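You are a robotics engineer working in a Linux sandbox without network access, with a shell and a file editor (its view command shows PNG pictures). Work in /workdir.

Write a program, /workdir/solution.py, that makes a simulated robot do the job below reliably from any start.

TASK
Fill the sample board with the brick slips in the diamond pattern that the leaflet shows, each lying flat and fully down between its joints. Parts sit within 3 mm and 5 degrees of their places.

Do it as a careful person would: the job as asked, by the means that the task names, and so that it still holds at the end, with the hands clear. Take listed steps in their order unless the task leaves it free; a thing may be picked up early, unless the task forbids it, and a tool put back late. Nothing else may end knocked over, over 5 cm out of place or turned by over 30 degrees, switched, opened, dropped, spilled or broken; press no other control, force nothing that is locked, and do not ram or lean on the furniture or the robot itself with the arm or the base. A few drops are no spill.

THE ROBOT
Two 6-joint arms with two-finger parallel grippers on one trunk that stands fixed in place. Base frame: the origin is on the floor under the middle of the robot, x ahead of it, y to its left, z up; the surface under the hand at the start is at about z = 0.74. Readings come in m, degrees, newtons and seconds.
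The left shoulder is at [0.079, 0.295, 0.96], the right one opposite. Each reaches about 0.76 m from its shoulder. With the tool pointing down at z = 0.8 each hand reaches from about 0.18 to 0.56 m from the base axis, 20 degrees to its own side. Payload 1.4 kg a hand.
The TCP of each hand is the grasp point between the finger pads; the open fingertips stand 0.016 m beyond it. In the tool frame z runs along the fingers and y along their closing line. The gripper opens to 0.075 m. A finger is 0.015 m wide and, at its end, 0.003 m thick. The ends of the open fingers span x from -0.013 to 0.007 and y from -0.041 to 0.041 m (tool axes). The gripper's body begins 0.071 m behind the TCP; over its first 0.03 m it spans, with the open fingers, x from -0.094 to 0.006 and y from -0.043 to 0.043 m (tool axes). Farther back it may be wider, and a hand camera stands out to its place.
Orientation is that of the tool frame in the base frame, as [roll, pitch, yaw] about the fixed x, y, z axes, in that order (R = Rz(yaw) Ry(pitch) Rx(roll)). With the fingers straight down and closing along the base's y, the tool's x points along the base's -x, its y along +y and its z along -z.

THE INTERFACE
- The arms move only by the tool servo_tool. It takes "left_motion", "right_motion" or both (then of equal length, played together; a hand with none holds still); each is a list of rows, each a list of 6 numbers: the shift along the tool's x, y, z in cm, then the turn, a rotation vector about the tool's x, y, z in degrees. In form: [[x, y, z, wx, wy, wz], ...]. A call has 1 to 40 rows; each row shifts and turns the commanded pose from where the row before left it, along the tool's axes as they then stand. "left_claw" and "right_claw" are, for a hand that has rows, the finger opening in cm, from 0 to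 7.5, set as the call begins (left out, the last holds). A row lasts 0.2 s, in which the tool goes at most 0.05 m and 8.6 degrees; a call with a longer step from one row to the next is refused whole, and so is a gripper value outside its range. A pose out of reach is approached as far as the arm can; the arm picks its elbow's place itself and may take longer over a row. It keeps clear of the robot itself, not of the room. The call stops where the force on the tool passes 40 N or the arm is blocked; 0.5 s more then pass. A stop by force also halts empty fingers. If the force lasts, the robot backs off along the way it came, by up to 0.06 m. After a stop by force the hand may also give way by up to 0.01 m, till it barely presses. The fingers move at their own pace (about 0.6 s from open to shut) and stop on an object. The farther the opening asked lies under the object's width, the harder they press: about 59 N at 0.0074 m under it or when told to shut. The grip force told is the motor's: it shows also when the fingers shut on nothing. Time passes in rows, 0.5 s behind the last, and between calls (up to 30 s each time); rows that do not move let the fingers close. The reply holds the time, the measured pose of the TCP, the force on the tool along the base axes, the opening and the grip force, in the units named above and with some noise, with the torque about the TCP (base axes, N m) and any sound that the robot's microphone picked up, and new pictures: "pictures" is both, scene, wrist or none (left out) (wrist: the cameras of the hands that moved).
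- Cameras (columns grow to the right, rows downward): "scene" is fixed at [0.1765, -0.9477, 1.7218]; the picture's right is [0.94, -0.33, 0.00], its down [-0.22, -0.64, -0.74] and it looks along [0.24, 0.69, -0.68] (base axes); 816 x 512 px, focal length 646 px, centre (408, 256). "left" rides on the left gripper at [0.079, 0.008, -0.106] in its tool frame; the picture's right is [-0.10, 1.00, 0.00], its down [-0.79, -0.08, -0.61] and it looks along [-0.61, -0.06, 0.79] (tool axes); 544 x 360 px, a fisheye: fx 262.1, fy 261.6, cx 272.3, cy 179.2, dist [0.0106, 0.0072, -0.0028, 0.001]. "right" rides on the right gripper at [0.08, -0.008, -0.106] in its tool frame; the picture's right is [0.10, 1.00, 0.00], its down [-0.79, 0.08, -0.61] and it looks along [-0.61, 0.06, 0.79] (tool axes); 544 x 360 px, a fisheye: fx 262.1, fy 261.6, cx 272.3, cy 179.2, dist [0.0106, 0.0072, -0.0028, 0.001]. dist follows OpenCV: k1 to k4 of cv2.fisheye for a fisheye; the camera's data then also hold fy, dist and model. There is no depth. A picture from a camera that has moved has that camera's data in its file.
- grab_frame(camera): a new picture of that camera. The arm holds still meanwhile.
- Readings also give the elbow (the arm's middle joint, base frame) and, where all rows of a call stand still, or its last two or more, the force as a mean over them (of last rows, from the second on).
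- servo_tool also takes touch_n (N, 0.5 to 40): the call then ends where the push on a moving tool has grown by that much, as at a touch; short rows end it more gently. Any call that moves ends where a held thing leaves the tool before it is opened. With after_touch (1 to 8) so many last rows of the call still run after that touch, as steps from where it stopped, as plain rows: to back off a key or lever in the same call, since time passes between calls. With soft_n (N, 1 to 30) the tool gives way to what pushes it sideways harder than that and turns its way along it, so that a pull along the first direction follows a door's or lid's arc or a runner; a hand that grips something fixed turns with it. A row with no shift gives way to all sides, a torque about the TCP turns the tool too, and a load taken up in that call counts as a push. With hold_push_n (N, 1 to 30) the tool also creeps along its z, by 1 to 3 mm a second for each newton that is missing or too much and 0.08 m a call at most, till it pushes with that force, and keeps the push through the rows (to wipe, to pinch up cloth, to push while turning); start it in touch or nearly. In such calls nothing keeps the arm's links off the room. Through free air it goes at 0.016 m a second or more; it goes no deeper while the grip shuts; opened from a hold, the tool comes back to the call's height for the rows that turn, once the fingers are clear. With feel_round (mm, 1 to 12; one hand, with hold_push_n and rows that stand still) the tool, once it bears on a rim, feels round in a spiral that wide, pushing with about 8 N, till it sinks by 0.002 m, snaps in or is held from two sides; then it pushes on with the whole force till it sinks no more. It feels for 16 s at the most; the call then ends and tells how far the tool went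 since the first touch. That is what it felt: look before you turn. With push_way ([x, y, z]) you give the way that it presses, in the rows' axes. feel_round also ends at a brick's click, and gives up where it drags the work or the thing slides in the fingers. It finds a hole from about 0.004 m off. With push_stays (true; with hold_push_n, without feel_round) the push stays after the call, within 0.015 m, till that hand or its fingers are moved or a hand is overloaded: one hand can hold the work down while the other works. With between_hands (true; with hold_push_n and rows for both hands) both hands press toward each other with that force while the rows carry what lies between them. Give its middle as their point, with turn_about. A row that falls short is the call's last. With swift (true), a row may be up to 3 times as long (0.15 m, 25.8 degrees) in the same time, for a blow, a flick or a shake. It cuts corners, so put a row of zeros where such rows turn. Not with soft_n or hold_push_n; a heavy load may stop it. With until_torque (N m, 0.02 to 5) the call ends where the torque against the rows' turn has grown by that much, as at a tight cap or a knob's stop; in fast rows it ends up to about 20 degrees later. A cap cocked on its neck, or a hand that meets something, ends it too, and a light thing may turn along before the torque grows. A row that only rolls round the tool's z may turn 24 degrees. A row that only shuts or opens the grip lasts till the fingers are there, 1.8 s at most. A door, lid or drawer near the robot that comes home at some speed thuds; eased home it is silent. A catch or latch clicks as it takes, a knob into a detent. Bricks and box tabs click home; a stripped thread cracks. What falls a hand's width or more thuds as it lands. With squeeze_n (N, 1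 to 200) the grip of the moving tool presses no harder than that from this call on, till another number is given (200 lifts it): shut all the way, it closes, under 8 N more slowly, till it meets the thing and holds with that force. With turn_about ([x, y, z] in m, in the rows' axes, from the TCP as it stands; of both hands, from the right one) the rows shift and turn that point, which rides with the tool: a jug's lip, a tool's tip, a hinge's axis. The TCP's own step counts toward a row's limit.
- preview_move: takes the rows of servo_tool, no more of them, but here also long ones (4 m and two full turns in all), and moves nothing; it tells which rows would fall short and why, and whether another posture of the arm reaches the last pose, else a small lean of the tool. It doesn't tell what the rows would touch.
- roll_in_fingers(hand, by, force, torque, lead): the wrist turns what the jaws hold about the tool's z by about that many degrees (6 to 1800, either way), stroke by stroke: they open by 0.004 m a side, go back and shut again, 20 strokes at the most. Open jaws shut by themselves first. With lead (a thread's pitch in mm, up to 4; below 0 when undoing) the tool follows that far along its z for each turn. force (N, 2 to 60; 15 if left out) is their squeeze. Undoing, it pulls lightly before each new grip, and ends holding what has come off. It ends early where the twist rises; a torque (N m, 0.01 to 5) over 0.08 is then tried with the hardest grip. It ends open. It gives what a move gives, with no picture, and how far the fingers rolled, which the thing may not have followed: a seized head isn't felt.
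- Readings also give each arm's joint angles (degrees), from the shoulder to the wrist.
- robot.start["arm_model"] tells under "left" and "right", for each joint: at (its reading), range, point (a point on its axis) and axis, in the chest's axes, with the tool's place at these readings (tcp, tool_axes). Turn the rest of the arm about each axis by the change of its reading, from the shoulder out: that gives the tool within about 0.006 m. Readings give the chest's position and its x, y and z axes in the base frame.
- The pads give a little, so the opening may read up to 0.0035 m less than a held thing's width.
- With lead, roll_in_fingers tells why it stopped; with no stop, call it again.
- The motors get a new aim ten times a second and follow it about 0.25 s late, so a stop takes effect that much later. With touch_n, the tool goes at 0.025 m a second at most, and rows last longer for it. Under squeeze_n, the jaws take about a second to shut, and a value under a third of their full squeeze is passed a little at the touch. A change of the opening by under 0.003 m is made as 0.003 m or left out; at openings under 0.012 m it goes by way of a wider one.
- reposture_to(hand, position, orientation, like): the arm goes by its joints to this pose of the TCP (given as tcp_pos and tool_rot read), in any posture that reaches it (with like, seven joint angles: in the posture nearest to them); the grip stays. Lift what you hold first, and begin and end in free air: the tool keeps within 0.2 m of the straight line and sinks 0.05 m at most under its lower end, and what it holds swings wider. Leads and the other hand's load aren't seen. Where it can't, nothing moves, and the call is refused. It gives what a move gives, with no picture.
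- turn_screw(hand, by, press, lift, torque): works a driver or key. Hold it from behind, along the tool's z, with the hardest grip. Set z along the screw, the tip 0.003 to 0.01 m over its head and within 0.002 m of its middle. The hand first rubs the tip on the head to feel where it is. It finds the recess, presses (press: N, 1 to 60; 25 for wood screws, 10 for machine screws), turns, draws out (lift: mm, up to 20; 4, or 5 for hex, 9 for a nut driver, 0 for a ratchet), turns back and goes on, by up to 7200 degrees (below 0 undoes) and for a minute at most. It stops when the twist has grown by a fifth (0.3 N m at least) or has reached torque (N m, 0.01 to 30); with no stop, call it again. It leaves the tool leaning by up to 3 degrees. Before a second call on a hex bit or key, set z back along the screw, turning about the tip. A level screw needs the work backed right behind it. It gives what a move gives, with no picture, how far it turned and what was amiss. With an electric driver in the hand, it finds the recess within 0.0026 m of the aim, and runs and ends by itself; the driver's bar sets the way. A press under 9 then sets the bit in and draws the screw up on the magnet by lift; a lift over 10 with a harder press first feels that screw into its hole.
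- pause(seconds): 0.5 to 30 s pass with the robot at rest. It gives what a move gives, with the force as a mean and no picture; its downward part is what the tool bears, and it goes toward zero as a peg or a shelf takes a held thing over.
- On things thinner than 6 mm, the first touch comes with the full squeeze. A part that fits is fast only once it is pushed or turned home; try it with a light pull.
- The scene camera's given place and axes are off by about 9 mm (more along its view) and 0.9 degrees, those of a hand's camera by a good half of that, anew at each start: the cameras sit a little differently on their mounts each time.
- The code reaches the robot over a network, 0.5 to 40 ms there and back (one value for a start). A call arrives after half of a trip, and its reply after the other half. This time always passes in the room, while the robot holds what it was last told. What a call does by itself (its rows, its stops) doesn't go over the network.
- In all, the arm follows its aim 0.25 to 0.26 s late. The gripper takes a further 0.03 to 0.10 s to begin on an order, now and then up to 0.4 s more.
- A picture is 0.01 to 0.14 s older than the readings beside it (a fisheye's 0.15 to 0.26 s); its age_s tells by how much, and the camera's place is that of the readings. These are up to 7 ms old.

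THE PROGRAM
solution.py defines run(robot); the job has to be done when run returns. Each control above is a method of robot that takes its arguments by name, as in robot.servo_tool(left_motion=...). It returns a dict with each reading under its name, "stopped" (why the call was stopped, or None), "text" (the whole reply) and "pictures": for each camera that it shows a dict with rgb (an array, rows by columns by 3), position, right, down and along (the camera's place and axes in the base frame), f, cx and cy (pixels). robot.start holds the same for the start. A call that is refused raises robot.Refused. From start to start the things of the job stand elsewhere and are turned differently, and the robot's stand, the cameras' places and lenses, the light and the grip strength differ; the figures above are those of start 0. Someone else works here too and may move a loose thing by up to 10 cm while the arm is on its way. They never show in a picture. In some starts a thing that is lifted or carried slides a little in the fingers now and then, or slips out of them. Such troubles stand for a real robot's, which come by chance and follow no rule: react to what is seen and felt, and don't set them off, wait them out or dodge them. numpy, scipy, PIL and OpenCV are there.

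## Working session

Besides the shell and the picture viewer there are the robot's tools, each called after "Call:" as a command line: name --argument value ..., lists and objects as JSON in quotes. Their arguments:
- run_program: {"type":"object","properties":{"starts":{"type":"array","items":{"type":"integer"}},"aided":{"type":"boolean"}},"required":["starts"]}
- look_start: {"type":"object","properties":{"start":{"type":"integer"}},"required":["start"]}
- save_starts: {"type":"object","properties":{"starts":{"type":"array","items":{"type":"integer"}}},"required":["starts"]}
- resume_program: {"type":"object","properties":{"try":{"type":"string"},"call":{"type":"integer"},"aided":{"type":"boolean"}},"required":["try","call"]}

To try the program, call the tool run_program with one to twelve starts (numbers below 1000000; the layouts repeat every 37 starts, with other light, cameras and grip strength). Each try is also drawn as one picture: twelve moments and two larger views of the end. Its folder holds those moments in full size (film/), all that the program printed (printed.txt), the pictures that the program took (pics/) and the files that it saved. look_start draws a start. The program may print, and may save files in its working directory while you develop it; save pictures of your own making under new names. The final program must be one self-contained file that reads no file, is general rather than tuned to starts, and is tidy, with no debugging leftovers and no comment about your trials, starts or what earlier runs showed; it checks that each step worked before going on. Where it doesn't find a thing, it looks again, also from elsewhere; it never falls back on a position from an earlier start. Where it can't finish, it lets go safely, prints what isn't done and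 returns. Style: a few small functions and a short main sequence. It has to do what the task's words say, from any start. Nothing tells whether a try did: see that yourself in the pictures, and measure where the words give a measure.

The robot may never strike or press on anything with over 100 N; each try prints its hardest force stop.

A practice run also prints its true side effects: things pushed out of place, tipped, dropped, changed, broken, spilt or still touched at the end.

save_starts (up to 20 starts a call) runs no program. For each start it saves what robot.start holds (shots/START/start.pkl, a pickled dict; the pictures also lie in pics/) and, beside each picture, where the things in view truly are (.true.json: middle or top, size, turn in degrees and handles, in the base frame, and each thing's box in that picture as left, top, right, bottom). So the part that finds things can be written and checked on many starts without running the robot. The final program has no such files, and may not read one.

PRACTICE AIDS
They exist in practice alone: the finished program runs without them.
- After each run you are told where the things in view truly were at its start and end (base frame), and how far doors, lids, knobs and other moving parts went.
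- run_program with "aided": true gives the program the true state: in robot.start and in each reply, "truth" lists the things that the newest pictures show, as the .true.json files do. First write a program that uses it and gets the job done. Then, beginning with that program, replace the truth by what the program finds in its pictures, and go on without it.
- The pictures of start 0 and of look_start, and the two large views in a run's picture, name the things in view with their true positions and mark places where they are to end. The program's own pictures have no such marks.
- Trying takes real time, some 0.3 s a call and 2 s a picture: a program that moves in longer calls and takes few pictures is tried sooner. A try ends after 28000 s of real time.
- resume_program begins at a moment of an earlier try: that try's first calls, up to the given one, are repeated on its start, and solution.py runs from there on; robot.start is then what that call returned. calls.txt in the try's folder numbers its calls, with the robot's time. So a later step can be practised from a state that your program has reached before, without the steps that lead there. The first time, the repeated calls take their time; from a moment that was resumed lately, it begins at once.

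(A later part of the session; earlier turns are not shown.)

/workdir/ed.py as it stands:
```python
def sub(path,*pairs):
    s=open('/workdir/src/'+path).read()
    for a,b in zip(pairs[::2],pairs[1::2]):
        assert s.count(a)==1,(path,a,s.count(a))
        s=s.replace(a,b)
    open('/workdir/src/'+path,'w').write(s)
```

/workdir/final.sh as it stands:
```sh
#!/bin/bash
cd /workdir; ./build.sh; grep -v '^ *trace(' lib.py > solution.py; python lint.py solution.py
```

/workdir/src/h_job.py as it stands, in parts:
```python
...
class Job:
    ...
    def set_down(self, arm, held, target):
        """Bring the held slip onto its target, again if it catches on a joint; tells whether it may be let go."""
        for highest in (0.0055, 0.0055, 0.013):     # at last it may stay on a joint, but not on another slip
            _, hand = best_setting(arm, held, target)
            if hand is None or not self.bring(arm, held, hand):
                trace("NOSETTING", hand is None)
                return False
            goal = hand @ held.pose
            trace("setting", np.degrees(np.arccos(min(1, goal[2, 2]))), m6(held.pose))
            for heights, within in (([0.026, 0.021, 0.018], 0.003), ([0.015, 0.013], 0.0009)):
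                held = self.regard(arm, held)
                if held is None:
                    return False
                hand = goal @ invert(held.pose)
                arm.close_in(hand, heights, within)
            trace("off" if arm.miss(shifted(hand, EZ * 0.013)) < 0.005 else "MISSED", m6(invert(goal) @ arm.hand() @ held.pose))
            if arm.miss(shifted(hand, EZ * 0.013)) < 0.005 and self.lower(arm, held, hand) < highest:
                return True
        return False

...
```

```bash
cd /workdir && cat src/e_finding.py; cat chk.py; cat mk.sh odd.sh; ls runs | tail -20
```

```text
# ---------------------------------------------------------------- finding the board and the slips

TABLE = -0.022                              # the table's height in the board's frame
BOARD_BOX = (frame(EZ * TABLE), np.array([0.165, 0.18, -TABLE]))
GRID = 0.003
Slip = namedtuple("Slip", "kind pose")


def white_balance(view, camera, pockets):
    """The gains of red, green and blue that make the floors of the pockets grey."""
    floors = apply(invert(camera), [pocket.middle - EZ * POCKET_DEPTH for pocket in pockets])
    colours = view.lookup(cv2.blur(view.image, (7, 7)), floors[view.sees(floors)])
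    return np.median(colours.mean(1, keepdims=True) / colours, 0)


def colour_maps(view):
    """For each kind, an image that is 1 where its colour shows, -1 where not, and 0 where nothing is seen."""
    logs = np.log(cv2.GaussianBlur(view.image, (0, 0), 0.8) + 4)
    tints = logs[..., :2] - logs[..., 1:]
    return {kind: (np.clip(2.3 - 2.3 * np.linalg.norm(tints - tint, axis=2) / TINT_SPREAD[kind], -1, 1)
                   * view.usable).astype(np.float32) for kind, tint in TINT.items()}


def turned_grid(reach, yaw):
    """The coordinates of a square of grid cells, in axes that are turned by `yaw`."""
    steps = GRID * np.arange(-int(reach / GRID), int(reach / GRID) + 1)
    return np.stack(np.meshgrid(steps, steps, indexing="ij"), -1) @ frame(turn=EZ * yaw)[:2, :2]


def ridges(image):
    return cv2.GaussianBlur(image, (0, 0), 0.8) - cv2.GaussianBlur(image, (0, 0), 2.5)


def joint_pattern(pockets, yaw):
    cells = turned_grid(0.21, yaw)
    inside = (np.abs(cells) < (2.5 * COURSE + JOINT_TOP, 1.5 * STRETCH + JOINT_TOP)).all(2)
    for pocket in pockets:
        inside &= (np.abs(cells - pocket.middle[:2]) > pocket.cell - JOINT_TOP).any(2)
    return ridges(inside.astype(np.float32))


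def board_guesses(view, camera, pockets):
    """Likely poses of the board in the camera's frame, for a camera that may be tipped unknowingly."""
    xs = ys = np.arange(-0.39, 0.39, GRID)
    patterns = {yaw: joint_pattern(pockets, yaw) for yaw in np.radians(np.arange(-18, 19, 3))}
    relief, guesses = np.log(view.image.mean(2) + 10), []
    for tip in itertools.product(np.radians([-7, -3.5, 0, 3.5, 7]), repeat=2):
        tipped = frame(camera[:3, 3], tip + (0,)) @ shifted(camera, -camera[:3, 3])
        level = np.clip(ridges(view.rectify(relief, tipped, xs, ys, 0)), -0.1, 0.1)
        level *= cv2.erode(view.rectify(view.usable.astype(np.uint8), tipped, xs, ys, 0), np.ones((5, 5)))
        for yaw, pattern in patterns.items():
            _, score, _, (j, i) = cv2.minMaxLoc(cv2.filter2D(level, -1, pattern, borderType=cv2.BORDER_CONSTANT))
            guesses.append((score, invert(tipped) @ frame((xs[i], ys[j], 0), EZ * yaw)))
    return [pose for _, pose in sorted(guesses, key=lambda guess: -guess[0])[:4]]


def slip_boxes(slips, margin=-0.0005):
    return [(slip.pose, SIZE[slip.kind] + margin) for slip in slips]


def seated(pockets):
    return [Slip(pocket.kind, pocket.seat) for pocket in pockets if pocket.filled]


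def fit_board(view, pose, doubt, pockets, loose):
    """Fit the board by its empty pockets and the slips that sit in the others."""
    def visible_edges(pose):
        rows = [pocket_edges(view, pose, pocket) for pocket in pockets if not pocket.filled]
        for slip in seated(pockets):
            edges = slip_edges(view, pose @ slip.pose, slip.kind, 0.007)
            turn = slip.pose[:3, :3].T
            edges = Edges(apply(slip.pose, edges.points), edges.along @ turn, edges.across @ turn, *edges[3:])
            rows.append(some(edges, edges.points[:, 2] > 0.008))
        return in_sight(view, pose, edges_of(rows), slip_boxes(seated(pockets) + loose))

    first = align(view, pose, visible_edges, doubt)
    return align(view, first.pose, visible_edges, doubt_of(2, 0.7))


def fit_slip(view, camera, slip, doubt, others=()):
    """Fit a slip whose pose in the board's frame is roughly known; gives the slip and the fit."""
    def visible_edges(pose):
        boxes = [(invert(camera @ pose) @ box, half) for box, half in slip_boxes(others) + [BOARD_BOX]]
        return in_sight(view, pose, slip_edges(view, pose, slip.kind), boxes)

    fit = align(view, invert(camera) @ slip.pose, visible_edges, doubt)
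    return Slip(slip.kind, camera @ fit.pose), fit


def fit_held(view, camera, hand, held):
    """Fit a slip in the hand: it may lie as before, a little otherwise, or have slid between the pads."""
    guess, turn, options = Slip(held.kind, hand @ held.pose), np.kron(np.eye(2), held.pose[:3, :3]), []
    for handicap, spread in ((0, (0.5, 0.4)), (0, ((3, 1, 1.5), (3, 2, 1))), (0.1, ((10, 1, 5), (3, 12, 1)))):
        fit = fit_slip(view, camera, guess, turn.T @ doubt_of(*spread) @ turn)[1]
        options.append((support(fit) - handicap, fit))
    return max(options, key=lambda option: option[0])[1]


def face_points(slip, inset=0.004):
    """Points spread over a slip's face, in the board's frame."""
    x, y, z = SIZE[slip.kind] - (inset, inset, 0)
    return apply(slip.pose, list(itertools.product(np.linspace(-x, x, 9), np.linspace(-y, y, 5), [z])))


def slip_corners(slip):
    return apply(slip.pose, corners(SIZE[slip.kind]))


def colour_share(view, colours, camera, slip):
    """From 1 if the slip's whole face shows its colour to -1 if it shows another; 0 if it is hidden."""
    return view.lookup(colours[slip.kind], apply(invert(camera), face_points(slip))).mean()


def share_shown(view, camera, slip, distance=0.44):
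    """How much of a slip and its surround is in the picture; 0 if the camera is too far or too low."""
    sight = camera[:3, 3] - slip.pose[:3, 3]
    shown = view.sees(apply(invert(camera), face_points(slip, -0.004)))
    return shown.mean() * (np.linalg.norm(sight) < distance and unit(sight)[2] > 0.5)


def raised(slip):
    return slip.pose[2, 3] > TABLE + 0.016


def steep(slip):
    return abs(slip.pose[2, 2]) < np.cos(33 * DEG)


def sides_seen(slip, fit):
    """On how many of a slip's four sides edges were found; 0 if too many of all its edges were not."""
    up = np.abs(slip.pose[2, :3]).argmax()
    level = fit.found & (fit.edges.along[:, up] == 0)
    sides = [level & (fit.edges.across[:, axis] == sign) for axis in range(3) for sign in (-1, 1) if axis != up]
    return sum(side.sum() >= 4 for side in sides) * (support(fit) > (0.58 if up == 2 else 0.87))


def evenness(view, camera, slip):
    """The share of a slip's face that is as bright at the rim as a little farther in."""
    rim, inner = (view.lookup(view.image, apply(invert(camera), face_points(slip, inset))).sum(1) + 10
                  for inset in (0.002, 0.009))
    return (np.abs(np.log(rim / inner)) < 0.15).mean()


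def footprint_pattern(half, yaw):
    outside = (np.abs(turned_grid(0.066, yaw)) - half[:2]).max(2)
    inside, ring = outside < -0.001, (outside > 0.001) & (outside < 0.008)
    return (inside / inside.sum() - 0.5 * ring / ring.sum()).astype(np.float32)


def slip_guesses(view, colours, camera, floor, stance=np.eye(4)):
    """Slips that would explain the colours if they rested at this height, with a score for each."""
    xs, ys = (camera[axis, 3] + np.arange(-0.33, 0.33, GRID) for axis in (0, 1))
    yaws = np.radians(np.arange(0, 180, 7.5))
    for kind in SIZE:
        half = np.abs(stance[:3, :3]) @ SIZE[kind]
        ground = np.minimum(*(view.rectify(colours[kind], camera, xs, ys, floor + z) for z in (0.012, 2 * half[2])))
        scores = np.array([cv2.filter2D(ground, -1, footprint_pattern(half, yaw)) for yaw in yaws])
        best = scores.max(0)
        for i, j in np.argwhere((best > 0.6) & (best == cv2.dilate(best, np.ones((11, 11))))):
            pose = frame((xs[i], ys[j], floor + half[2]), EZ * yaws[scores[:, i, j].argmax()]) @ stance
            for turn in (0, 90) if kind == "half" else (0,):
                yield best[i, j], Slip(kind, pose @ frame(turn=EZ * turn * DEG))


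def stray_guesses(view, colours, camera):
    """Guesses at slips that have fallen: they may lie on something, lean on it or stand on edge."""
    yield from slip_guesses(view, colours, camera, 0.004)
    for score, guess in slip_guesses(view, colours, camera, -0.008):
        lengthwise = 40 if guess.kind == "half" else 16
        for tip in (EX * 0, EX * 40, EX * -40, EY * lengthwise, EY * -lengthwise):
            yield score, Slip(guess.kind, guess.pose @ frame(turn=tip * DEG))
    for floor in (TABLE, -0.004):
        for score, guess in slip_guesses(view, colours, camera, floor, frame(turn=EX * 90 * DEG)):
            faces_away = apply(invert(guess.pose), camera[:3, 3])[2] < 0
            yield score, Slip(guess.kind, guess.pose @ frame(turn=EY * np.pi * faces_away))


def touches(points, boxes):
    return any((np.abs(apply(invert(pose), points)) < half).all(1).any() for pose, half in boxes)


def overlap(one, other):
    """Whether two slips would take up the same room."""
    return any(touches(face_points(a, 0.012) - 0.01 * a.pose[:3, 2], slip_boxes([b]))
               for a, b in ((one, other), (other, one)))


def on_board(slip):
    return (np.abs(face_points(slip, 0)[:, :2]) < BOARD_BOX[1][:2]).all(1).any()


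def lies_home(view, camera, pocket, slips):
    """Whether the right slip is seen to lie flat and fully down in a pocket."""
    home, others = Slip(pocket.kind, pocket.seat), [slip for slip in slips if slip.pose is not pocket.seat]
    if share_shown(view, camera, home, 0.28) < 0.7:
        return False
    (slip, fit), (tipped, tipped_fit) = (fit_slip(view, camera, home, doubt, others)
                                         for doubt in (doubt_of(0.5, 0.4), doubt_of(4, (8, 5, 3))))
    if support(fit) < 0.5:
        return False
    if support(tipped_fit) > support(fit) + 0.04:
        slip, fit = tipped, tipped_fit
    off = face_points(slip, 0) - face_points(home, 0)
    trace("CHECK", pocket.kind, pocket.course, pocket.middle[1], sides_seen(slip, fit), support(fit), fit is tipped_fit, np.abs(off[:, :2]).max() * 1000, off[:, 2].max() * 1000)
    return sides_seen(slip, fit) == 4 and np.abs(off[:, :2]).max() < 0.003 and off[:, 2].max() < 0.005


def explained(camera, slip, others):
    """Whether other slips of its colour show where this one would."""
    face, alikes = face_points(slip, 0.008), [other for other in others if TINT[other.kind] == TINT[slip.kind]]
    return behind_boxes(camera[:3, 3], face + 0.2 * (face - camera[:3, 3]), slip_boxes(alikes)).mean() > 0.6


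def propped(camera, slip, others):
    """Whether a slip stands on edge, or has the board or one of the others under it."""
    props = slip_boxes([other for other in others if not explained(camera, slip, [other])], 0.003) + [BOARD_BOX]
    back = face_points(slip, 0) - 0.02 * slip.pose[:3, 2]
    return abs(slip.pose[2, 2]) < 0.5 or touches(back * (1, 1, 0) + EZ * TABLE / 2, props)


def find_slips(view, camera, placed, known, strays):
    """The loose slips in good view: those flat on the table and, if asked, strays."""
    colours, view, found, slips = colour_maps(view), view.blued(), [], []

    def try_out(score, guess, doubt, sides):
        slip, fit = fit_slip(view, camera, guess, doubt, placed)
        score += 2 * support(fit) + 2 * evenness(view, camera, slip) + 0.004 * fit.found.sum()
        return [(score, slip, support(fit))] if sides_seen(slip, fit) >= sides else []

    for score, guess in slip_guesses(view, colours, camera, TABLE):
        sides, shown = (3, 0.6) if guess.kind != "half" or score > 1.35 else (4, 0.8)
        if share_shown(view, camera, guess) >= shown:
            found += try_out(score + 0.1, guess, doubt_of((4, 4, 1.5), (0.6, 0.6, 6)), sides)
    sure = placed + [slip for _, slip, share in found if share > 0.9 and slip.kind != "half"]
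    props = known + [slip for _, slip, _ in found]
    for score, guess in stray_guesses(view, colours, camera) if strays else ():
        if share_shown(view, camera, guess, 0.34) >= 0.8 and not explained(camera, guess, sure):
            fitted = try_out(score, guess, doubt_of(5, (12, 7, 6)), 4)
            found += [option for option in fitted if propped(camera, option[1], props)]
    for _, slip, _ in sorted(found, key=lambda option: -option[0]):
        if not explained(camera, slip, slips + placed) and not any(overlap(slip, other) for other in slips):
            slips.append(slip)
    return slips
import re,sys,numpy as np
P=[(k,x,y) for x in(.12,-.12) for k,y in(('red brick',.11),('yellow brick',0),('red brick',-.11))]+[(k,x,y) for x in(.06,-.06) for k,y in(('red half',.1375),('grey brick',.055),('grey brick',-.055),('red half',-.1375))]+[('grey brick',0,.11),('grey brick',0,-.11)]
K=['red brick','yellow brick','red brick','red half','grey brick','grey brick','red half','grey brick','grey brick','red half','grey brick','grey brick','red half','red brick','yellow brick','red brick']
for l in sys.stdin:
    if not l.strip():continue
    n,rest=l.split(':');S=np.array([[float(v) for v in s.split()] for s in rest.split(';')]);assert len(S)==16
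    c=np.round(S[:,:2].mean(0)/.025)*.025;used=set();w=0
    for k,s in zip(K,S):
        d,i=min((np.hypot(*(s[:2]-c-p[1:])),i) for i,p in enumerate(P) if p[0]==k);used.add(i);w=max(w,d)
    print(n,c,'pockets',len(used),'worst %.1f mm'%(w*1e3),'turn',np.abs(np.abs(S[:,2])-90).max())
#!/bin/bash
cd /workdir; ./build.sh; cat lib.py exp/rec.py > solution.py; python -c "import ast;ast.parse(open('solution.py').read())"
#!/bin/bash
for r in "$@"; do echo "== $r"; /workdir/tr.sh $r 0 9999 170 | awk '/STOPPED|MISSED|WIDE|OFFSET|GONE|NOPICK|NOSETTING|SEARCH|ASIDE|DOUBTED|INSPECT|remedy|Slide|DROP|DRAG|cpu|True, .[lr]|inf/ || (/DOWN/ && ($3>4 || $4>0))'; done
044_start245
044_start61
045_start26
045_start27
045_start28
045_start29
045_start30
045_start31
046_start32
046_start33
046_start34
046_start35
046_start36
047_start35
048_start109
048_start146
048_start35
048_start72
049_start35
049_start65
```

```bash
cd /workdir && python - <<'E'
from ed import sub
sub('h_job.py', "(0.0055, 0.0055, 0.013):     # at last", "(0.0055, 0.0055, 0.009):     # at last")
E
grep -n "for highest" src/h_job.py; cp -r src src_v8; ./final.sh; cp solution.py final_v3.py; wc -l solution.py; grep -n "trace\|open(\|pickle" solution.py
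```

```text
210:        for highest in (0.0055, 0.0055, 0.009):     # at last it may stay on a joint, but not on another slip
1504 lines
1503 solution.py
52:    return np.r_[pose[:3, 3], axis * np.arctan2(sine, (np.trace(r) - 1) / 2) / max(sine, 1e-12)]
70:    return np.linalg.norm(between[:3, 3]) < distance and np.trace(between[:3, :3]) > 1 + 2 * np.cos(degrees * DEG)
```

Call:
run_program --starts '[300,303,306,309,312,331]'

```text
start 300: the program ran to its end; ended at 930 s after 442 calls; force stops 0; side effects: none; picture: runs/050_start300/film.png
truly, at the start (base frame, m): red brick slip middle [0.599, -0.249, 0.75], turned -89.0 degrees; yellow brick slip middle [0.394, 0.437, 0.75], turned -103.0 degrees; red brick slip middle [0.283, -0.409, 0.75], turned -94.0 degrees; red half slip middle [0.676, -0.335, 0.75], turned -125.0 degrees; grey brick slip middle [0.38, 0.266, 0.75], turned -83.0 degrees; grey brick slip middle [0.395, -0.262, 0.75], turned -89.0 degrees; red half slip middle [0.56, 0.395, 0.75], turned -79.0 degrees; grey brick slip middle [0.359, -0.392, 0.75], turned -90.0 degrees; grey brick slip middle [0.512, -0.254, 0.75], turned -63.0 degrees; red half slip middle [0.465, -0.424, 0.75], turned -107.0 degrees; grey brick slip middle [0.573, 0.263, 0.75], turned -101.0 degrees; grey brick slip middle [0.284, -0.254, 0.75], turned -96.0 degrees; red half slip middle [0.477, 0.404, 0.75], turned -83.0 degrees; red brick slip middle [0.475, 0.254, 0.75], turned -67.0 degrees; yellow brick slip middle [0.297, 0.263, 0.75], turned -90.0 degrees; red brick slip middle [0.307, 0.446, 0.75], turned -96.0 degrees
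truly, at the end (base frame, m): red brick slip middle [0.304, 0.11, 0.762], turned 90.0 degrees; yellow brick slip middle [0.545, 0.0, 0.762], turned -90.0 degrees; red brick slip middle [0.546, -0.109, 0.762], turned -90.0 degrees; red half slip middle [0.365, 0.138, 0.762], turned -90.0 degrees; grey brick slip middle [0.425, 0.11, 0.762], turned -90.0 degrees; grey brick slip middle [0.425, -0.109, 0.762], turned 91.0 degrees; red half slip middle [0.486, 0.137, 0.762], turned -90.0 degrees; grey brick slip middle [0.365, -0.055, 0.762], turned 90.0 degrees; grey brick slip middle [0.485, -0.054, 0.762], turned 90.0 degrees; red half slip middle [0.484, -0.137, 0.762], turned -90.0 degrees; grey brick slip middle [0.485, 0.055, 0.762], turned 89.0 degrees; grey brick slip middle [0.364, 0.055, 0.762], turned 90.0 degrees; red half slip middle [0.366, -0.138, 0.762], turned -90.0 degrees; red brick slip middle [0.546, 0.11, 0.762], turned 90.0 degrees; yellow brick slip middle [0.306, 0.0, 0.762], turned -90.0 degrees; red brick slip middle [0.305, -0.11, 0.762], turned 90.0 degrees

start 303: the program ran to its end; ended at 1018 s after 490 calls; force stops 0; side effects: none; picture: runs/050_start303/film.png
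truly, at the start (base frame, m): red brick slip middle [0.504, -0.213, 0.75], turned -105.0 degrees; yellow brick slip middle [0.297, 0.458, 0.75], turned -81.0 degrees; red brick slip middle [0.184, -0.353, 0.75], turned -107.0 degrees; red half slip middle [0.472, -0.36, 0.75], turned -72.0 degrees; grey brick slip middle [0.283, 0.325, 0.75], turned -97.0 degrees; grey brick slip middle [0.297, -0.2, 0.75], turned -85.0 degrees; red half slip middle [0.543, 0.354, 0.75], turned -94.0 degrees; grey brick slip middle [0.28, -0.359, 0.75], turned -92.0 degrees; grey brick slip middle [0.377, -0.197, 0.75], turned -88.0 degrees; red half slip middle [0.363, -0.313, 0.75], turned -92.0 degrees; grey brick slip middle [0.442, 0.303, 0.75], turned -86.0 degrees; grey brick slip middle [0.198, -0.211, 0.75], turned -84.0 degrees; red half slip middle [0.431, 0.406, 0.75], turned -105.0 degrees; red brick slip middle [0.36, 0.331, 0.75], turned -92.0 degrees; yellow brick slip middle [0.198, 0.301, 0.75], turned -80.0 degrees; red brick slip middle [0.182, 0.474, 0.75], turned -68.0 degrees
truly, at the end (base frame, m): red brick slip middle [0.205, 0.16, 0.762], turned -90.0 degrees; yellow brick slip middle [0.445, 0.05, 0.762], turned -90.0 degrees; red brick slip middle [0.205, -0.06, 0.762], turned -90.0 degrees; red half slip middle [0.385, -0.087, 0.762], turned 90.0 degrees; grey brick slip middle [0.384, 0.105, 0.762], turned -90.0 degrees; grey brick slip middle [0.325, 0.161, 0.762], turned -89.0 degrees; red half slip middle [0.385, 0.188, 0.762], turned 90.0 degrees; grey brick slip middle [0.266, -0.004, 0.762], turned 90.0 degrees; grey brick slip middle [0.325, -0.059, 0.762], turned 90.0 degrees; red half slip middle [0.265, 0.188, 0.762], turned 89.0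 degrees; grey brick slip middle [0.385, -0.005, 0.762], turned -90.0 degrees; grey brick slip middle [0.264, 0.106, 0.762], turned 90.0 degrees; red half slip middle [0.265, -0.088, 0.762], turned 90.0 degrees; red brick slip middle [0.445, -0.06, 0.762], turned -90.0 degrees; yellow brick slip middle [0.205, 0.05, 0.762], turned -90.0 degrees; red brick slip middle [0.446, 0.16, 0.762], turned 90.0 degrees

start 306: the program ran to its end; ended at 1060 s after 457 calls; force stops 0; side effects: none; picture: runs/050_start306/film.png
truly, at the start (base frame, m): red brick slip middle [0.687, -0.214, 0.75], turned -73.0 degrees; yellow brick slip middle [0.448, 0.475, 0.75], turned -97.0 degrees; red brick slip middle [0.333, -0.364, 0.75], turned -98.0 degrees; red half slip middle [0.638, -0.341, 0.75], turned -106.0 degrees; grey brick slip middle [0.435, 0.323, 0.75], turned -108.0 degrees; grey brick slip middle [0.449, -0.224, 0.75], turned -89.0 degrees; red half slip middle [0.596, 0.466, 0.75], turned -89.0 degrees; grey brick slip middle [0.435, -0.354, 0.75], turned -105.0 degrees; grey brick slip middle [0.554, -0.218, 0.75], turned -79.0 degrees; red half slip middle [0.532, -0.371, 0.75], turned 134.0 degrees; grey brick slip middle [0.608, 0.301, 0.75], turned -96.0 degrees; grey brick slip middle [0.362, -0.219, 0.75], turned -88.0 degrees; red half slip middle [0.525, 0.457, 0.75], turned -92.0 degrees; red brick slip middle [0.526, 0.305, 0.75], turned -79.0 degrees; yellow brick slip middle [0.322, 0.306, 0.75], turned -103.0 degrees; red brick slip middle [0.33, 0.48, 0.75], turned -68.0 degrees
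truly, at the end (base frame, m): red brick slip middle [0.356, 0.16, 0.762], turned 90.0 degrees; yellow brick slip middle [0.595, 0.05, 0.762], turned 90.0 degrees; red brick slip middle [0.595, -0.06, 0.762], turned -90.0 degrees; red half slip middle [0.415, 0.188, 0.762], turned -90.0 degrees; grey brick slip middle [0.534, 0.105, 0.762], turned 90.0 degrees; grey brick slip middle [0.475, -0.06, 0.762], turned 90.0 degrees; red half slip middle [0.416, -0.087, 0.762], turned -90.0 degrees; grey brick slip middle [0.416, -0.005, 0.762], turned 90.0 degrees; grey brick slip middle [0.535, -0.004, 0.762], turned 90.0 degrees; red half slip middle [0.536, -0.087, 0.762], turned 90.0 degrees; grey brick slip middle [0.476, 0.159, 0.762], turned -90.0 degrees; grey brick slip middle [0.414, 0.105, 0.762], turned -90.0 degrees; red half slip middle [0.534, 0.187, 0.762], turned -90.0 degrees; red brick slip middle [0.596, 0.159, 0.762], turned 90.0 degrees; yellow brick slip middle [0.355, 0.049, 0.762], turned -90.0 degrees; red brick slip middle [0.355, -0.061, 0.762], turned -90.0 degrees

start 309: the program ran to its end; ended at 980 s after 468 calls; force stops 0; side effects: none; picture: runs/050_start309/film.png
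truly, at the start (base frame, m): red brick slip middle [0.628, -0.362, 0.75], turned -131.0 degrees; yellow brick slip middle [0.382, 0.314, 0.75], turned -90.0 degrees; red brick slip middle [0.293, -0.488, 0.75], turned -101.0 degrees; red half slip middle [0.637, -0.477, 0.75], turned -70.0 degrees; grey brick slip middle [0.397, 0.162, 0.75], turned -83.0 degrees; grey brick slip middle [0.387, -0.36, 0.75], turned -77.0 degrees; red half slip middle [0.603, 0.274, 0.75], turned -94.0 degrees; grey brick slip middle [0.382, -0.524, 0.75], turned -102.0 degrees; grey brick slip middle [0.478, -0.377, 0.75], turned -93.0 degrees; red half slip middle [0.485, -0.521, 0.75], turned -82.0 degrees; grey brick slip middle [0.559, 0.182, 0.75], turned -95.0 degrees; grey brick slip middle [0.264, -0.348, 0.75], turned -95.0 degrees; red half slip middle [0.521, 0.306, 0.75], turned -117.0 degrees; red brick slip middle [0.478, 0.174, 0.75], turned -83.0 degrees; yellow brick slip middle [0.29, 0.175, 0.75], turned -100.0 degrees; red brick slip middle [0.301, 0.316, 0.75], turned -105.0 degrees
truly, at the end (base frame, m): red brick slip middle [0.305, 0.011, 0.762], turned 90.0 degrees; yellow brick slip middle [0.304, -0.101, 0.762], turned -90.0 degrees; red brick slip middle [0.546, -0.21, 0.762], turned -90.0 degrees; red half slip middle [0.365, -0.238, 0.762], turned -90.0 degrees; grey brick slip middle [0.365, -0.046, 0.762], turned -90.0 degrees; grey brick slip middle [0.484, -0.045, 0.762], turned 90.0 degrees; red half slip middle [0.366, 0.037, 0.762], turned -90.0 degrees; grey brick slip middle [0.426, -0.211, 0.762], turned -90.0 degrees; grey brick slip middle [0.486, -0.155, 0.762], turned -90.0 degrees; red half slip middle [0.486, -0.237, 0.762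], turned -90.0 degrees; grey brick slip middle [0.425, 0.01, 0.762], turned 91.0 degrees; grey brick slip middle [0.365, -0.155, 0.762], turned 90.0 degrees; red half slip middle [0.485, 0.037, 0.762], turned 90.0 degrees; red brick slip middle [0.546, 0.01, 0.762], turned -90.0 degrees; yellow brick slip middle [0.546, -0.099, 0.762], turned -90.0 degrees; red brick slip middle [0.305, -0.21, 0.762], turned 90.0 degrees

start 312: the program ran to its end; ended at 877 s after 428 calls; force stops 0; side effects: none; picture: runs/050_start312/film.png
truly, at the start (base frame, m): red brick slip middle [0.61, -0.275, 0.75], turned -91.0 degrees; yellow brick slip middle [0.404, 0.407, 0.75], turned -91.0 degrees; red brick slip middle [0.287, -0.424, 0.75], turned -84.0 degrees; red half slip middle [0.568, -0.377, 0.75], turned -82.0 degrees; grey brick slip middle [0.384, 0.268, 0.75], turned -100.0 degrees; grey brick slip middle [0.398, -0.276, 0.75], turned -92.0 degrees; red half slip middle [0.577, 0.392, 0.75], turned -97.0 degrees; grey brick slip middle [0.388, -0.416, 0.75], turned -74.0 degrees; grey brick slip middle [0.523, -0.267, 0.75], turned -87.0 degrees; red half slip middle [0.499, -0.389, 0.75], turned -91.0 degrees; grey brick slip middle [0.618, 0.263, 0.75], turned -77.0 degrees; grey brick slip middle [0.266, -0.302, 0.75], turned -104.0 degrees; red half slip middle [0.482, 0.392, 0.75], turned -100.0 degrees; red brick slip middle [0.477, 0.259, 0.75], turned -99.0 degrees; yellow brick slip middle [0.297, 0.264, 0.75], turned -80.0 degrees; red brick slip middle [0.289, 0.409, 0.75], turned -84.0 degrees
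truly, at the end (base frame, m): red brick slip middle [0.306, 0.111, 0.762], turned -90.0 degrees; yellow brick slip middle [0.545, -0.001, 0.762], turned 90.0 degrees; red brick slip middle [0.546, -0.11, 0.762], turned -90.0 degrees; red half slip middle [0.486, -0.137, 0.762], turned -90.0 degrees; grey brick slip middle [0.484, 0.054, 0.762], turned -90.0 degrees; grey brick slip middle [0.425, -0.11, 0.762], turned 90.0 degrees; red half slip middle [0.485, 0.137, 0.762], turned -90.0 degrees; grey brick slip middle [0.426, 0.109, 0.762], turned 90.0 degrees; grey brick slip middle [0.484, -0.055, 0.762], turned 90.0 degrees; red half slip middle [0.364, -0.137, 0.762], turned 90.0 degrees; grey brick slip middle [0.366, 0.055, 0.762], turned 90.0 degrees; grey brick slip middle [0.365, -0.055, 0.762], turned 89.0 degrees; red half slip middle [0.364, 0.137, 0.762], turned 90.0 degrees; red brick slip middle [0.546, 0.11, 0.762], turned 90.0 degrees; yellow brick slip middle [0.305, 0.0, 0.762], turned -90.0 degrees; red brick slip middle [0.305, -0.11, 0.762], turned 90.0 degrees

start 331: the program ran to its end; ended at 832 s after 434 calls; force stops 0; side effects: none; picture: runs/050_start331/film.png
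truly, at the start (base frame, m): red brick slip middle [0.505, -0.322, 0.75], turned -84.0 degrees; yellow brick slip middle [0.345, 0.377, 0.75], turned -100.0 degrees; red brick slip middle [0.238, -0.471, 0.75], turned -92.0 degrees; red half slip middle [0.506, -0.465, 0.75], turned -89.0 degrees; grey brick slip middle [0.333, 0.239, 0.75], turned -97.0 degrees; grey brick slip middle [0.331, -0.308, 0.75], turned -84.0 degrees; red half slip middle [0.519, 0.342, 0.75], turned -87.0 degrees; grey brick slip middle [0.335, -0.439, 0.75], turned -81.0 degrees; grey brick slip middle [0.416, -0.312, 0.75], turned -85.0 degrees; red half slip middle [0.428, -0.424, 0.75], turned -54.0 degrees; grey brick slip middle [0.565, 0.217, 0.75], turned -106.0 degrees; grey brick slip middle [0.257, -0.321, 0.75], turned -93.0 degrees; red half slip middle [0.43, 0.321, 0.75], turned -112.0 degrees; red brick slip middle [0.444, 0.211, 0.75], turned -106.0 degrees; yellow brick slip middle [0.249, 0.223, 0.75], turned -77.0 degrees; red brick slip middle [0.262, 0.389, 0.75], turned -85.0 degrees
truly, at the end (base frame, m): red brick slip middle [0.495, -0.161, 0.762], turned -90.0 degrees; yellow brick slip middle [0.496, -0.05, 0.762], turned 90.0 degrees; red brick slip middle [0.255, -0.16, 0.762], turned 90.0 degrees; red half slip middle [0.435, -0.187, 0.762], turned -90.0 degrees; grey brick slip middle [0.434, 0.005, 0.762], turned -90.0 degrees; grey brick slip middle [0.374, 0.06, 0.762], turned 90.0 degrees; red half slip middle [0.436, 0.087, 0.762], turned -90.0 degrees; grey brick slip middle [0.376, -0.159, 0.762], turned -90.0 degrees; grey brick slip middle [0.435, -0.105, 0.762], turned 90.0 degrees; red half slip middle [0.315, -0.187, 0.762], turned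 -90.0 degrees; grey brick slip middle [0.314, 0.005, 0.762], turned -90.0 degrees; grey brick slip middle [0.315, -0.105, 0.762], turned 90.0 degrees; red half slip middle [0.314, 0.087, 0.762], turned -90.0 degrees; red brick slip middle [0.496, 0.06, 0.762], turned -90.0 degrees; yellow brick slip middle [0.254, -0.05, 0.762], turned -90.0 degrees; red brick slip middle [0.255, 0.06, 0.762], turned -90.0 degrees
```

```bash
cd /workdir && python chk.py <<'E'
300: 0.304 0.11 90;0.545 0 -90;0.546 -0.109 -90;0.365 0.138 -90;0.425 0.11 -90;0.425 -0.109 91;0.486 0.137 -90;0.365 -0.055 90;0.485 -0.054 90;0.484 -0.137 -90;0.485 0.055 89;0.364 0.055 90;0.366 -0.138 -90;0.546 0.11 90;0.306 0 -90;0.305 -0.11 90
303: 0.205 0.16 -90;0.445 0.05 -90;0.205 -0.06 -90;0.385 -0.087 90;0.384 0.105 -90;0.325 0.161 -89;0.385 0.188 90;0.266 -0.004 90;0.325 -0.059 90;0.265 0.188 89;0.385 -0.005 -90;0.264 0.106 90;0.265 -0.088 90;0.445 -0.06 -90;0.205 0.05 -90;0.446 0.16 90
306: 0.356 0.16 90;0.595 0.05 90;0.595 -0.06 -90;0.415 0.188 -90;0.534 0.105 90;0.475 -0.06 90;0.416 -0.087 -90;0.416 -0.005 90;0.535 -0.004 90;0.536 -0.087 90;0.476 0.159 -90;0.414 0.105 -90;0.534 0.187 -90;0.596 0.159 90;0.355 0.049 -90;0.355 -0.061 -90
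309: 0.305 0.011 90;0.304 -0.101 -90;0.546 -0.21 -90;0.365 -0.238 -90;0.365 -0.046 -90;0.484 -0.045 90;0.366 0.037 -90;0.426 -0.211 -90;0.486 -0.155 -90;0.486 -0.237 -90;0.425 0.01 91;0.365 -0.155 90;0.485 0.037 90;0.546 0.01 -90;0.546 -0.099 -90;0.305 -0.21 90
312: 0.306 0.111 -90;0.545 -0.001 90;0.546 -0.11 -90;0.486 -0.137 -90;0.484 0.054 -90;0.425 -0.11 90;0.485 0.137 -90;0.426 0.109 90;0.484 -0.055 90;0.364 -0.137 90;0.366 0.055 90;0.365 -0.055 89;0.364 0.137 90;0.546 0.11 90;0.305 0 -90;0.305 -0.11 90
331: 0.495 -0.161 -90;0.496 -0.05 90;0.255 -0.16 90;0.435 -0.187 -90;0.434 0.005 -90;0.374 0.06 90;0.436 0.087 -90;0.376 -0.159 -90;0.435 -0.105 90;0.315 -0.187 -90;0.314 0.005 -90;0.315 -0.105 90;0.314 0.087 -90;0.496 0.06 -90;0.254 -0.05 -90;0.255 0.06 -90
E
for d in runs/050_*; do echo $d; cat $d/printed.txt | head; done
```

```text
300 [0.425 0.   ] pockets 16 worst 1.4 mm turn 1.0
303 [0.325 0.05 ] pockets 16 worst 1.4 mm turn 1.0
306 [0.475 0.05 ] pockets 16 worst 1.4 mm turn 0.0
309 [ 0.425 -0.1  ] pockets 16 worst 1.4 mm turn 1.0
312 [ 0.425 -0.   ] pockets 16 worst 1.4 mm turn 1.0
331 [ 0.375 -0.05 ] pockets 16 worst 1.4 mm turn 0.0
runs/050_start300
runs/050_start303
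runs/050_start306
runs/050_start309
runs/050_start312
runs/050_start331
```

View /workdir/runs/050_start306/film.png

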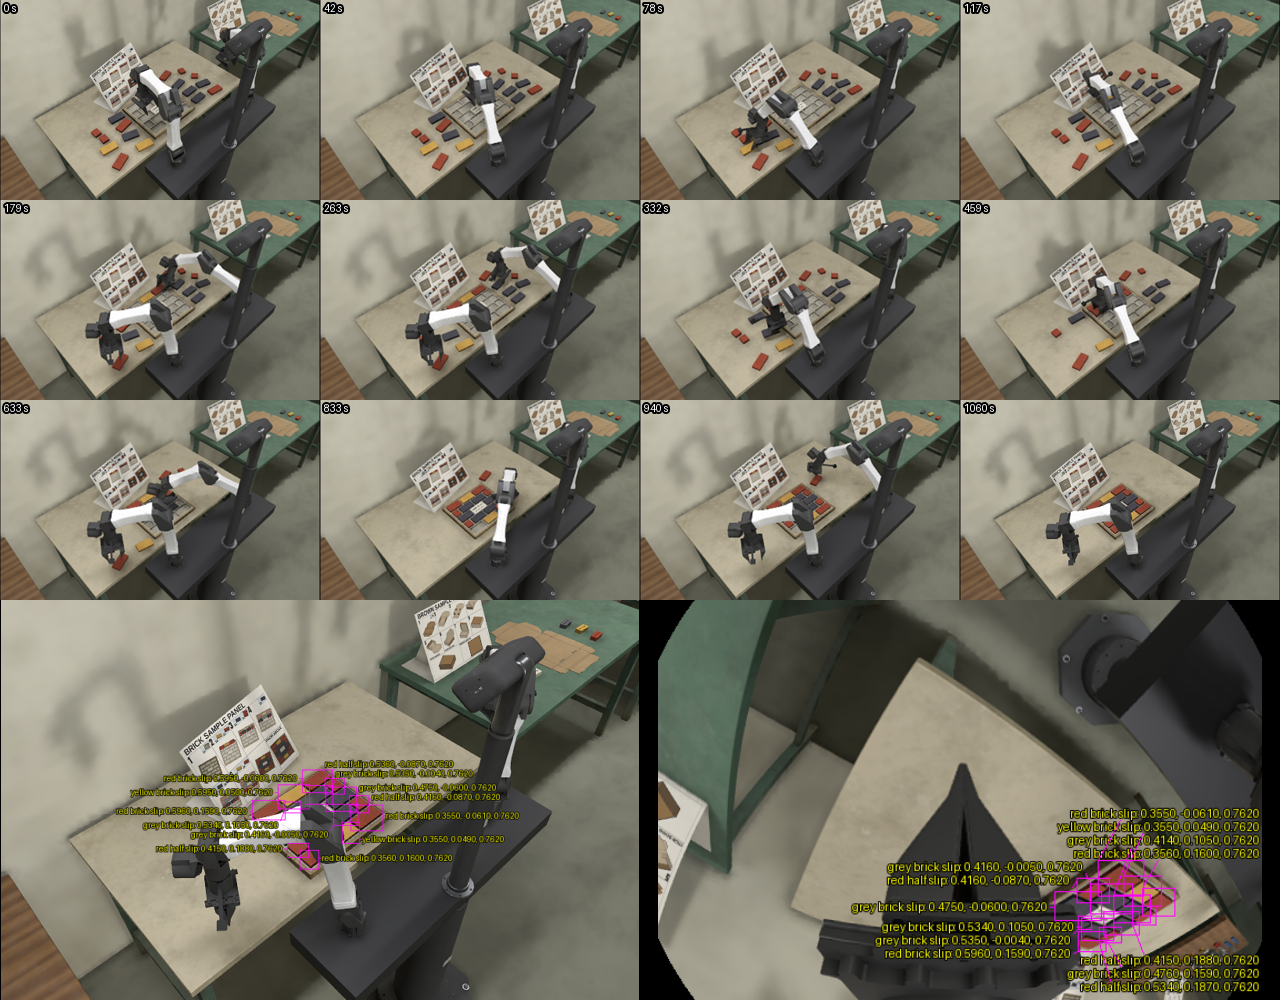

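Call:
run_program --starts '[319,314,317,334,320,321]'

```text
start 319: the program ran to its end; ended at 1250 s after 550 calls; force stops 0; side effects: none; picture: runs/051_start319/film.png
truly, at the start (base frame, m): red brick slip middle [0.571, -0.157, 0.75], turned -111.0 degrees; yellow brick slip middle [0.284, 0.448, 0.75], turned -93.0 degrees; red brick slip middle [0.204, -0.372, 0.75], turned -69.0 degrees; red half slip middle [0.514, -0.308, 0.75], turned -94.0 degrees; grey brick slip middle [0.281, 0.307, 0.75], turned -103.0 degrees; grey brick slip middle [0.276, -0.227, 0.75], turned -96.0 degrees; red half slip middle [0.388, 0.49, 0.75], turned -83.0 degrees; grey brick slip middle [0.287, -0.355, 0.75], turned -88.0 degrees; grey brick slip middle [0.42, -0.233, 0.75], turned -94.0 degrees; red half slip middle [0.36, -0.333, 0.75], turned -73.0 degrees; grey brick slip middle [0.557, 0.185, 0.75], turned -93.0 degrees; grey brick slip middle [0.187, -0.226, 0.75], turned -86.0 degrees; red half slip middle [0.48, 0.37, 0.75], turned -109.0 degrees; red brick slip middle [0.395, 0.332, 0.75], turned -81.0 degrees; yellow brick slip middle [0.178, 0.316, 0.75], turned -92.0 degrees; red brick slip middle [0.166, 0.483, 0.75], turned -105.0 degrees
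truly, at the end (base frame, m): red brick slip middle [0.205, 0.16, 0.762], turned -90.0 degrees; yellow brick slip middle [0.446, 0.05, 0.762], turned 90.0 degrees; red brick slip middle [0.205, -0.06, 0.762], turned 90.0 degrees; red half slip middle [0.385, -0.087, 0.762], turned 90.0 degrees; grey brick slip middle [0.385, 0.105, 0.762], turned -90.0 degrees; grey brick slip middle [0.326, 0.16, 0.762], turned -90.0 degrees; red half slip middle [0.265, -0.087, 0.762], turned 90.0 degrees; grey brick slip middle [0.325, -0.06, 0.762], turned 90.0 degrees; grey brick slip middle [0.385, -0.004, 0.762], turned 90.0 degrees; red half slip middle [0.265, 0.188, 0.762], turned 90.0 degrees; grey brick slip middle [0.265, 0.105, 0.762], turned 89.0 degrees; grey brick slip middle [0.265, -0.004, 0.762], turned 90.0 degrees; red half slip middle [0.386, 0.187, 0.762], turned 90.0 degrees; red brick slip middle [0.444, -0.06, 0.762], turned -90.0 degrees; yellow brick slip middle [0.205, 0.05, 0.762], turned -90.0 degrees; red brick slip middle [0.446, 0.16, 0.762], turned 90.0 degrees

start 314: the program ran to its end; ended at 834 s after 439 calls; force stops 0; side effects: none; picture: runs/051_start314/film.png
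truly, at the start (base frame, m): red brick slip middle [0.553, -0.312, 0.75], turned -69.0 degrees; yellow brick slip middle [0.333, 0.349, 0.75], turned -93.0 degrees; red brick slip middle [0.243, -0.468, 0.75], turned -100.0 degrees; red half slip middle [0.519, -0.459, 0.75], turned -116.0 degrees; grey brick slip middle [0.324, 0.219, 0.75], turned -91.0 degrees; grey brick slip middle [0.334, -0.313, 0.75], turned -93.0 degrees; red half slip middle [0.505, 0.348, 0.75], turned -112.0 degrees; grey brick slip middle [0.351, -0.433, 0.75], turned -86.0 degrees; grey brick slip middle [0.446, -0.312, 0.75], turned -81.0 degrees; red half slip middle [0.434, -0.446, 0.75], turned -83.0 degrees; grey brick slip middle [0.498, 0.219, 0.75], turned -102.0 degrees; grey brick slip middle [0.259, -0.327, 0.75], turned -82.0 degrees; red half slip middle [0.416, 0.324, 0.75], turned -64.0 degrees; red brick slip middle [0.414, 0.219, 0.75], turned -96.0 degrees; yellow brick slip middle [0.219, 0.228, 0.75], turned -86.0 degrees; red brick slip middle [0.249, 0.357, 0.75], turned -87.0 degrees
truly, at the end (base frame, m): red brick slip middle [0.254, -0.16, 0.762], turned 90.0 degrees; yellow brick slip middle [0.496, -0.051, 0.762], turned 90.0 degrees; red brick slip middle [0.496, -0.16, 0.762], turned -90.0 degrees; red half slip middle [0.435, -0.187, 0.762], turned -90.0 degrees; grey brick slip middle [0.376, 0.059, 0.762], turned -90.0 degrees; grey brick slip middle [0.315, -0.105, 0.762], turned 90.0 degrees; red half slip middle [0.435, 0.088, 0.762], turned 90.0 degrees; grey brick slip middle [0.375, -0.159, 0.762], turned 90.0 degrees; grey brick slip middle [0.435, -0.106, 0.762], turned 90.0 degrees; red half slip middle [0.315, -0.187, 0.762], turned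 -91.0 degrees; grey brick slip middle [0.436, 0.005, 0.762], turned -90.0 degrees; grey brick slip middle [0.315, 0.005, 0.762], turned 90.0 degrees; red half slip middle [0.316, 0.087, 0.762], turned -90.0 degrees; red brick slip middle [0.495, 0.059, 0.762], turned -90.0 degrees; yellow brick slip middle [0.254, -0.049, 0.762], turned -90.0 degrees; red brick slip middle [0.255, 0.059, 0.762], turned -90.0 degrees

start 317: the program ran to its end; ended at 1122 s after 472 calls; force stops 0; side effects: none; picture: runs/051_start317/film.png
truly, at the start (base frame, m): red brick slip middle [0.592, -0.297, 0.75], turned -90.0 degrees; yellow brick slip middle [0.448, 0.365, 0.75], turned -83.0 degrees; red brick slip middle [0.328, -0.44, 0.75], turned -91.0 degrees; red half slip middle [0.726, -0.406, 0.75], turned -58.0 degrees; grey brick slip middle [0.435, 0.205, 0.75], turned -94.0 degrees; grey brick slip middle [0.434, -0.331, 0.75], turned -86.0 degrees; red half slip middle [0.524, 0.393, 0.75], turned -78.0 degrees; grey brick slip middle [0.397, -0.452, 0.75], turned 94.0 degrees; grey brick slip middle [0.518, -0.317, 0.75], turned -87.0 degrees; red half slip middle [0.631, -0.447, 0.75], turned -71.0 degrees; grey brick slip middle [0.697, 0.204, 0.75], turned -88.0 degrees; grey brick slip middle [0.321, -0.314, 0.75], turned -81.0 degrees; red half slip middle [0.521, 0.32, 0.75], turned -92.0 degrees; red brick slip middle [0.551, 0.225, 0.75], turned -71.0 degrees; yellow brick slip middle [0.343, 0.216, 0.75], turned -88.0 degrees; red brick slip middle [0.36, 0.342, 0.75], turned -84.0 degrees
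truly, at the end (base frame, m): red brick slip middle [0.595, -0.16, 0.762], turned 90.0 degrees; yellow brick slip middle [0.354, -0.05, 0.762], turned -90.0 degrees; red brick slip middle [0.355, -0.16, 0.762], turned -90.0 degrees; red half slip middle [0.415, 0.088, 0.762], turned -90.0 degrees; grey brick slip middle [0.475, 0.06, 0.762], turned -90.0 degrees; grey brick slip middle [0.536, 0.005, 0.762], turned -90.0 degrees; red half slip middle [0.536, 0.087, 0.762], turned 90.0 degrees; grey brick slip middle [0.475, -0.16, 0.762], turned 90.0 degrees; grey brick slip middle [0.535, -0.105, 0.762], turned -90.0 degrees; red half slip middle [0.535, -0.188, 0.762], turned -90.0 degrees; grey brick slip middle [0.415, 0.005, 0.762], turned 89.0 degrees; grey brick slip middle [0.415, -0.104, 0.762], turned 90.0 degrees; red half slip middle [0.415, -0.188, 0.762], turned 90.0 degrees; red brick slip middle [0.596, 0.06, 0.762], turned -90.0 degrees; yellow brick slip middle [0.595, -0.05, 0.762], turned -90.0 degrees; red brick slip middle [0.355, 0.059, 0.762], turned -90.0 degrees

start 334: the program ran to its end; ended at 914 s after 447 calls; force stops 0; side effects: none; picture: runs/051_start334/film.png
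truly, at the start (base frame, m): red brick slip middle [0.498, -0.316, 0.75], turned -81.0 degrees; yellow brick slip middle [0.333, 0.368, 0.75], turned -85.0 degrees; red brick slip middle [0.24, -0.482, 0.75], turned -94.0 degrees; red half slip middle [0.565, -0.429, 0.75], turned -104.0 degrees; grey brick slip middle [0.332, 0.234, 0.75], turned -94.0 degrees; grey brick slip middle [0.336, -0.326, 0.75], turned -91.0 degrees; red half slip middle [0.585, 0.323, 0.75], turned -103.0 degrees; grey brick slip middle [0.335, -0.477, 0.75], turned -73.0 degrees; grey brick slip middle [0.42, -0.306, 0.75], turned -83.0 degrees; red half slip middle [0.469, -0.469, 0.75], turned 33.0 degrees; grey brick slip middle [0.586, 0.166, 0.75], turned -86.0 degrees; grey brick slip middle [0.235, -0.335, 0.75], turned -120.0 degrees; red half slip middle [0.459, 0.339, 0.75], turned -79.0 degrees; red brick slip middle [0.457, 0.216, 0.75], turned 64.0 degrees; yellow brick slip middle [0.247, 0.213, 0.75], turned -87.0 degrees; red brick slip middle [0.228, 0.386, 0.75], turned -85.0 degrees
truly, at the end (base frame, m): red brick slip middle [0.495, -0.161, 0.762], turned -90.0 degrees; yellow brick slip middle [0.255, -0.05, 0.762], turned -90.0 degrees; red brick slip middle [0.255, -0.159, 0.762], turned 90.0 degrees; red half slip middle [0.316, -0.187, 0.762], turned -90.0 degrees; grey brick slip middle [0.435, 0.005, 0.762], turned -90.0 degrees; grey brick slip middle [0.376, -0.16, 0.762], turned -90.0 degrees; red half slip middle [0.315, 0.087, 0.762], turned -90.0 degrees; grey brick slip middle [0.375, 0.06, 0.762], turned 90.0 degrees; grey brick slip middle [0.435, -0.105, 0.762], turned 91.0 degrees; red half slip middle [0.435, -0.187, 0.762], turned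 -90.0 degrees; grey brick slip middle [0.315, 0.005, 0.762], turned -90.0 degrees; grey brick slip middle [0.316, -0.104, 0.762], turned -90.0 degrees; red half slip middle [0.434, 0.088, 0.762], turned -90.0 degrees; red brick slip middle [0.496, 0.059, 0.762], turned 90.0 degrees; yellow brick slip middle [0.495, -0.05, 0.762], turned -91.0 degrees; red brick slip middle [0.255, 0.06, 0.762], turned 90.0 degrees

start 320: the program ran to its end; ended at 972 s after 481 calls; force stops 0; side effects: none; picture: runs/051_start320/film.png
truly, at the start (base frame, m): red brick slip middle [0.486, -0.267, 0.75], turned -102.0 degrees; yellow brick slip middle [0.298, 0.389, 0.75], turned -88.0 degrees; red brick slip middle [0.208, -0.423, 0.75], turned -76.0 degrees; red half slip middle [0.481, -0.394, 0.75], turned -57.0 degrees; grey brick slip middle [0.298, 0.257, 0.75], turned -96.0 degrees; grey brick slip middle [0.301, -0.254, 0.75], turned -92.0 degrees; red half slip middle [0.549, 0.383, 0.75], turned -86.0 degrees; grey brick slip middle [0.288, -0.398, 0.75], turned -91.0 degrees; grey brick slip middle [0.392, -0.269, 0.75], turned -104.0 degrees; red half slip middle [0.396, -0.395, 0.75], turned -178.0 degrees; grey brick slip middle [0.566, 0.262, 0.75], turned -114.0 degrees; grey brick slip middle [0.205, -0.259, 0.75], turned -106.0 degrees; red half slip middle [0.446, 0.379, 0.75], turned -78.0 degrees; red brick slip middle [0.421, 0.266, 0.75], turned -115.0 degrees; yellow brick slip middle [0.216, 0.266, 0.75], turned -97.0 degrees; red brick slip middle [0.191, 0.426, 0.75], turned -106.0 degrees
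truly, at the end (base frame, m): red brick slip middle [0.444, -0.109, 0.762], turned 90.0 degrees; yellow brick slip middle [0.445, -0.001, 0.762], turned -90.0 degrees; red brick slip middle [0.205, -0.109, 0.762], turned 90.0 degrees; red half slip middle [0.384, -0.137, 0.762], turned 90.0 degrees; grey brick slip middle [0.385, 0.054, 0.762], turned -90.0 degrees; grey brick slip middle [0.325, -0.109, 0.762], turned 90.0 degrees; red half slip middle [0.385, 0.137, 0.762], turned -90.0 degrees; grey brick slip middle [0.325, 0.11, 0.762], turned 90.0 degrees; grey brick slip middle [0.385, -0.054, 0.762], turned 90.0 degrees; red half slip middle [0.265, -0.137, 0.762], turned -90.0 degrees; grey brick slip middle [0.266, 0.055, 0.762], turned 90.0 degrees; grey brick slip middle [0.265, -0.055, 0.762], turned -90.0 degrees; red half slip middle [0.265, 0.137, 0.762], turned -90.0 degrees; red brick slip middle [0.446, 0.109, 0.762], turned -90.0 degrees; yellow brick slip middle [0.205, 0.001, 0.762], turned -90.0 degrees; red brick slip middle [0.204, 0.11, 0.762], turned 90.0 degrees

start 321: the program ran to its end; ended at 810 s after 417 calls; force stops 0; side effects: none; picture: runs/051_start321/film.png
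truly, at the start (base frame, m): red brick slip middle [0.543, -0.31, 0.75], turned -92.0 degrees; yellow brick slip middle [0.346, 0.339, 0.75], turned -84.0 degrees; red brick slip middle [0.246, -0.463, 0.75], turned -81.0 degrees; red half slip middle [0.501, -0.441, 0.75], turned 171.0 degrees; grey brick slip middle [0.343, 0.199, 0.75], turned -91.0 degrees; grey brick slip middle [0.337, -0.323, 0.75], turned -92.0 degrees; red half slip middle [0.561, 0.32, 0.75], turned -69.0 degrees; grey brick slip middle [0.343, -0.457, 0.75], turned -97.0 degrees; grey brick slip middle [0.443, -0.307, 0.75], turned -73.0 degrees; red half slip middle [0.421, -0.424, 0.75], turned -88.0 degrees; grey brick slip middle [0.504, 0.22, 0.75], turned -83.0 degrees; grey brick slip middle [0.226, -0.329, 0.75], turned -93.0 degrees; red half slip middle [0.449, 0.342, 0.75], turned -93.0 degrees; red brick slip middle [0.423, 0.202, 0.75], turned -89.0 degrees; yellow brick slip middle [0.24, 0.229, 0.75], turned -81.0 degrees; red brick slip middle [0.257, 0.377, 0.75], turned -105.0 degrees
truly, at the end (base frame, m): red brick slip middle [0.255, 0.06, 0.762], turned 90.0 degrees; yellow brick slip middle [0.495, -0.05, 0.762], turned 90.0 degrees; red brick slip middle [0.494, -0.16, 0.762], turned -90.0 degrees; red half slip middle [0.435, -0.187, 0.762], turned 90.0 degrees; grey brick slip middle [0.376, 0.06, 0.762], turned -90.0 degrees; grey brick slip middle [0.315, -0.104, 0.762], turned 90.0 degrees; red half slip middle [0.436, 0.087, 0.762], turned 90.0 degrees; grey brick slip middle [0.375, -0.16, 0.762], turned -90.0 degrees; grey brick slip middle [0.434, -0.105, 0.762], turned 90.0 degrees; red half slip middle [0.314, -0.188, 0.762], turned -90.0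 degrees; grey brick slip middle [0.435, 0.005, 0.762], turned -90.0 degrees; grey brick slip middle [0.314, 0.005, 0.762], turned -90.0 degrees; red half slip middle [0.315, 0.087, 0.762], turned -90.0 degrees; red brick slip middle [0.496, 0.06, 0.762], turned 90.0 degrees; yellow brick slip middle [0.255, -0.05, 0.762], turned -90.0 degrees; red brick slip middle [0.255, -0.161, 0.762], turned 90.0 degrees
```

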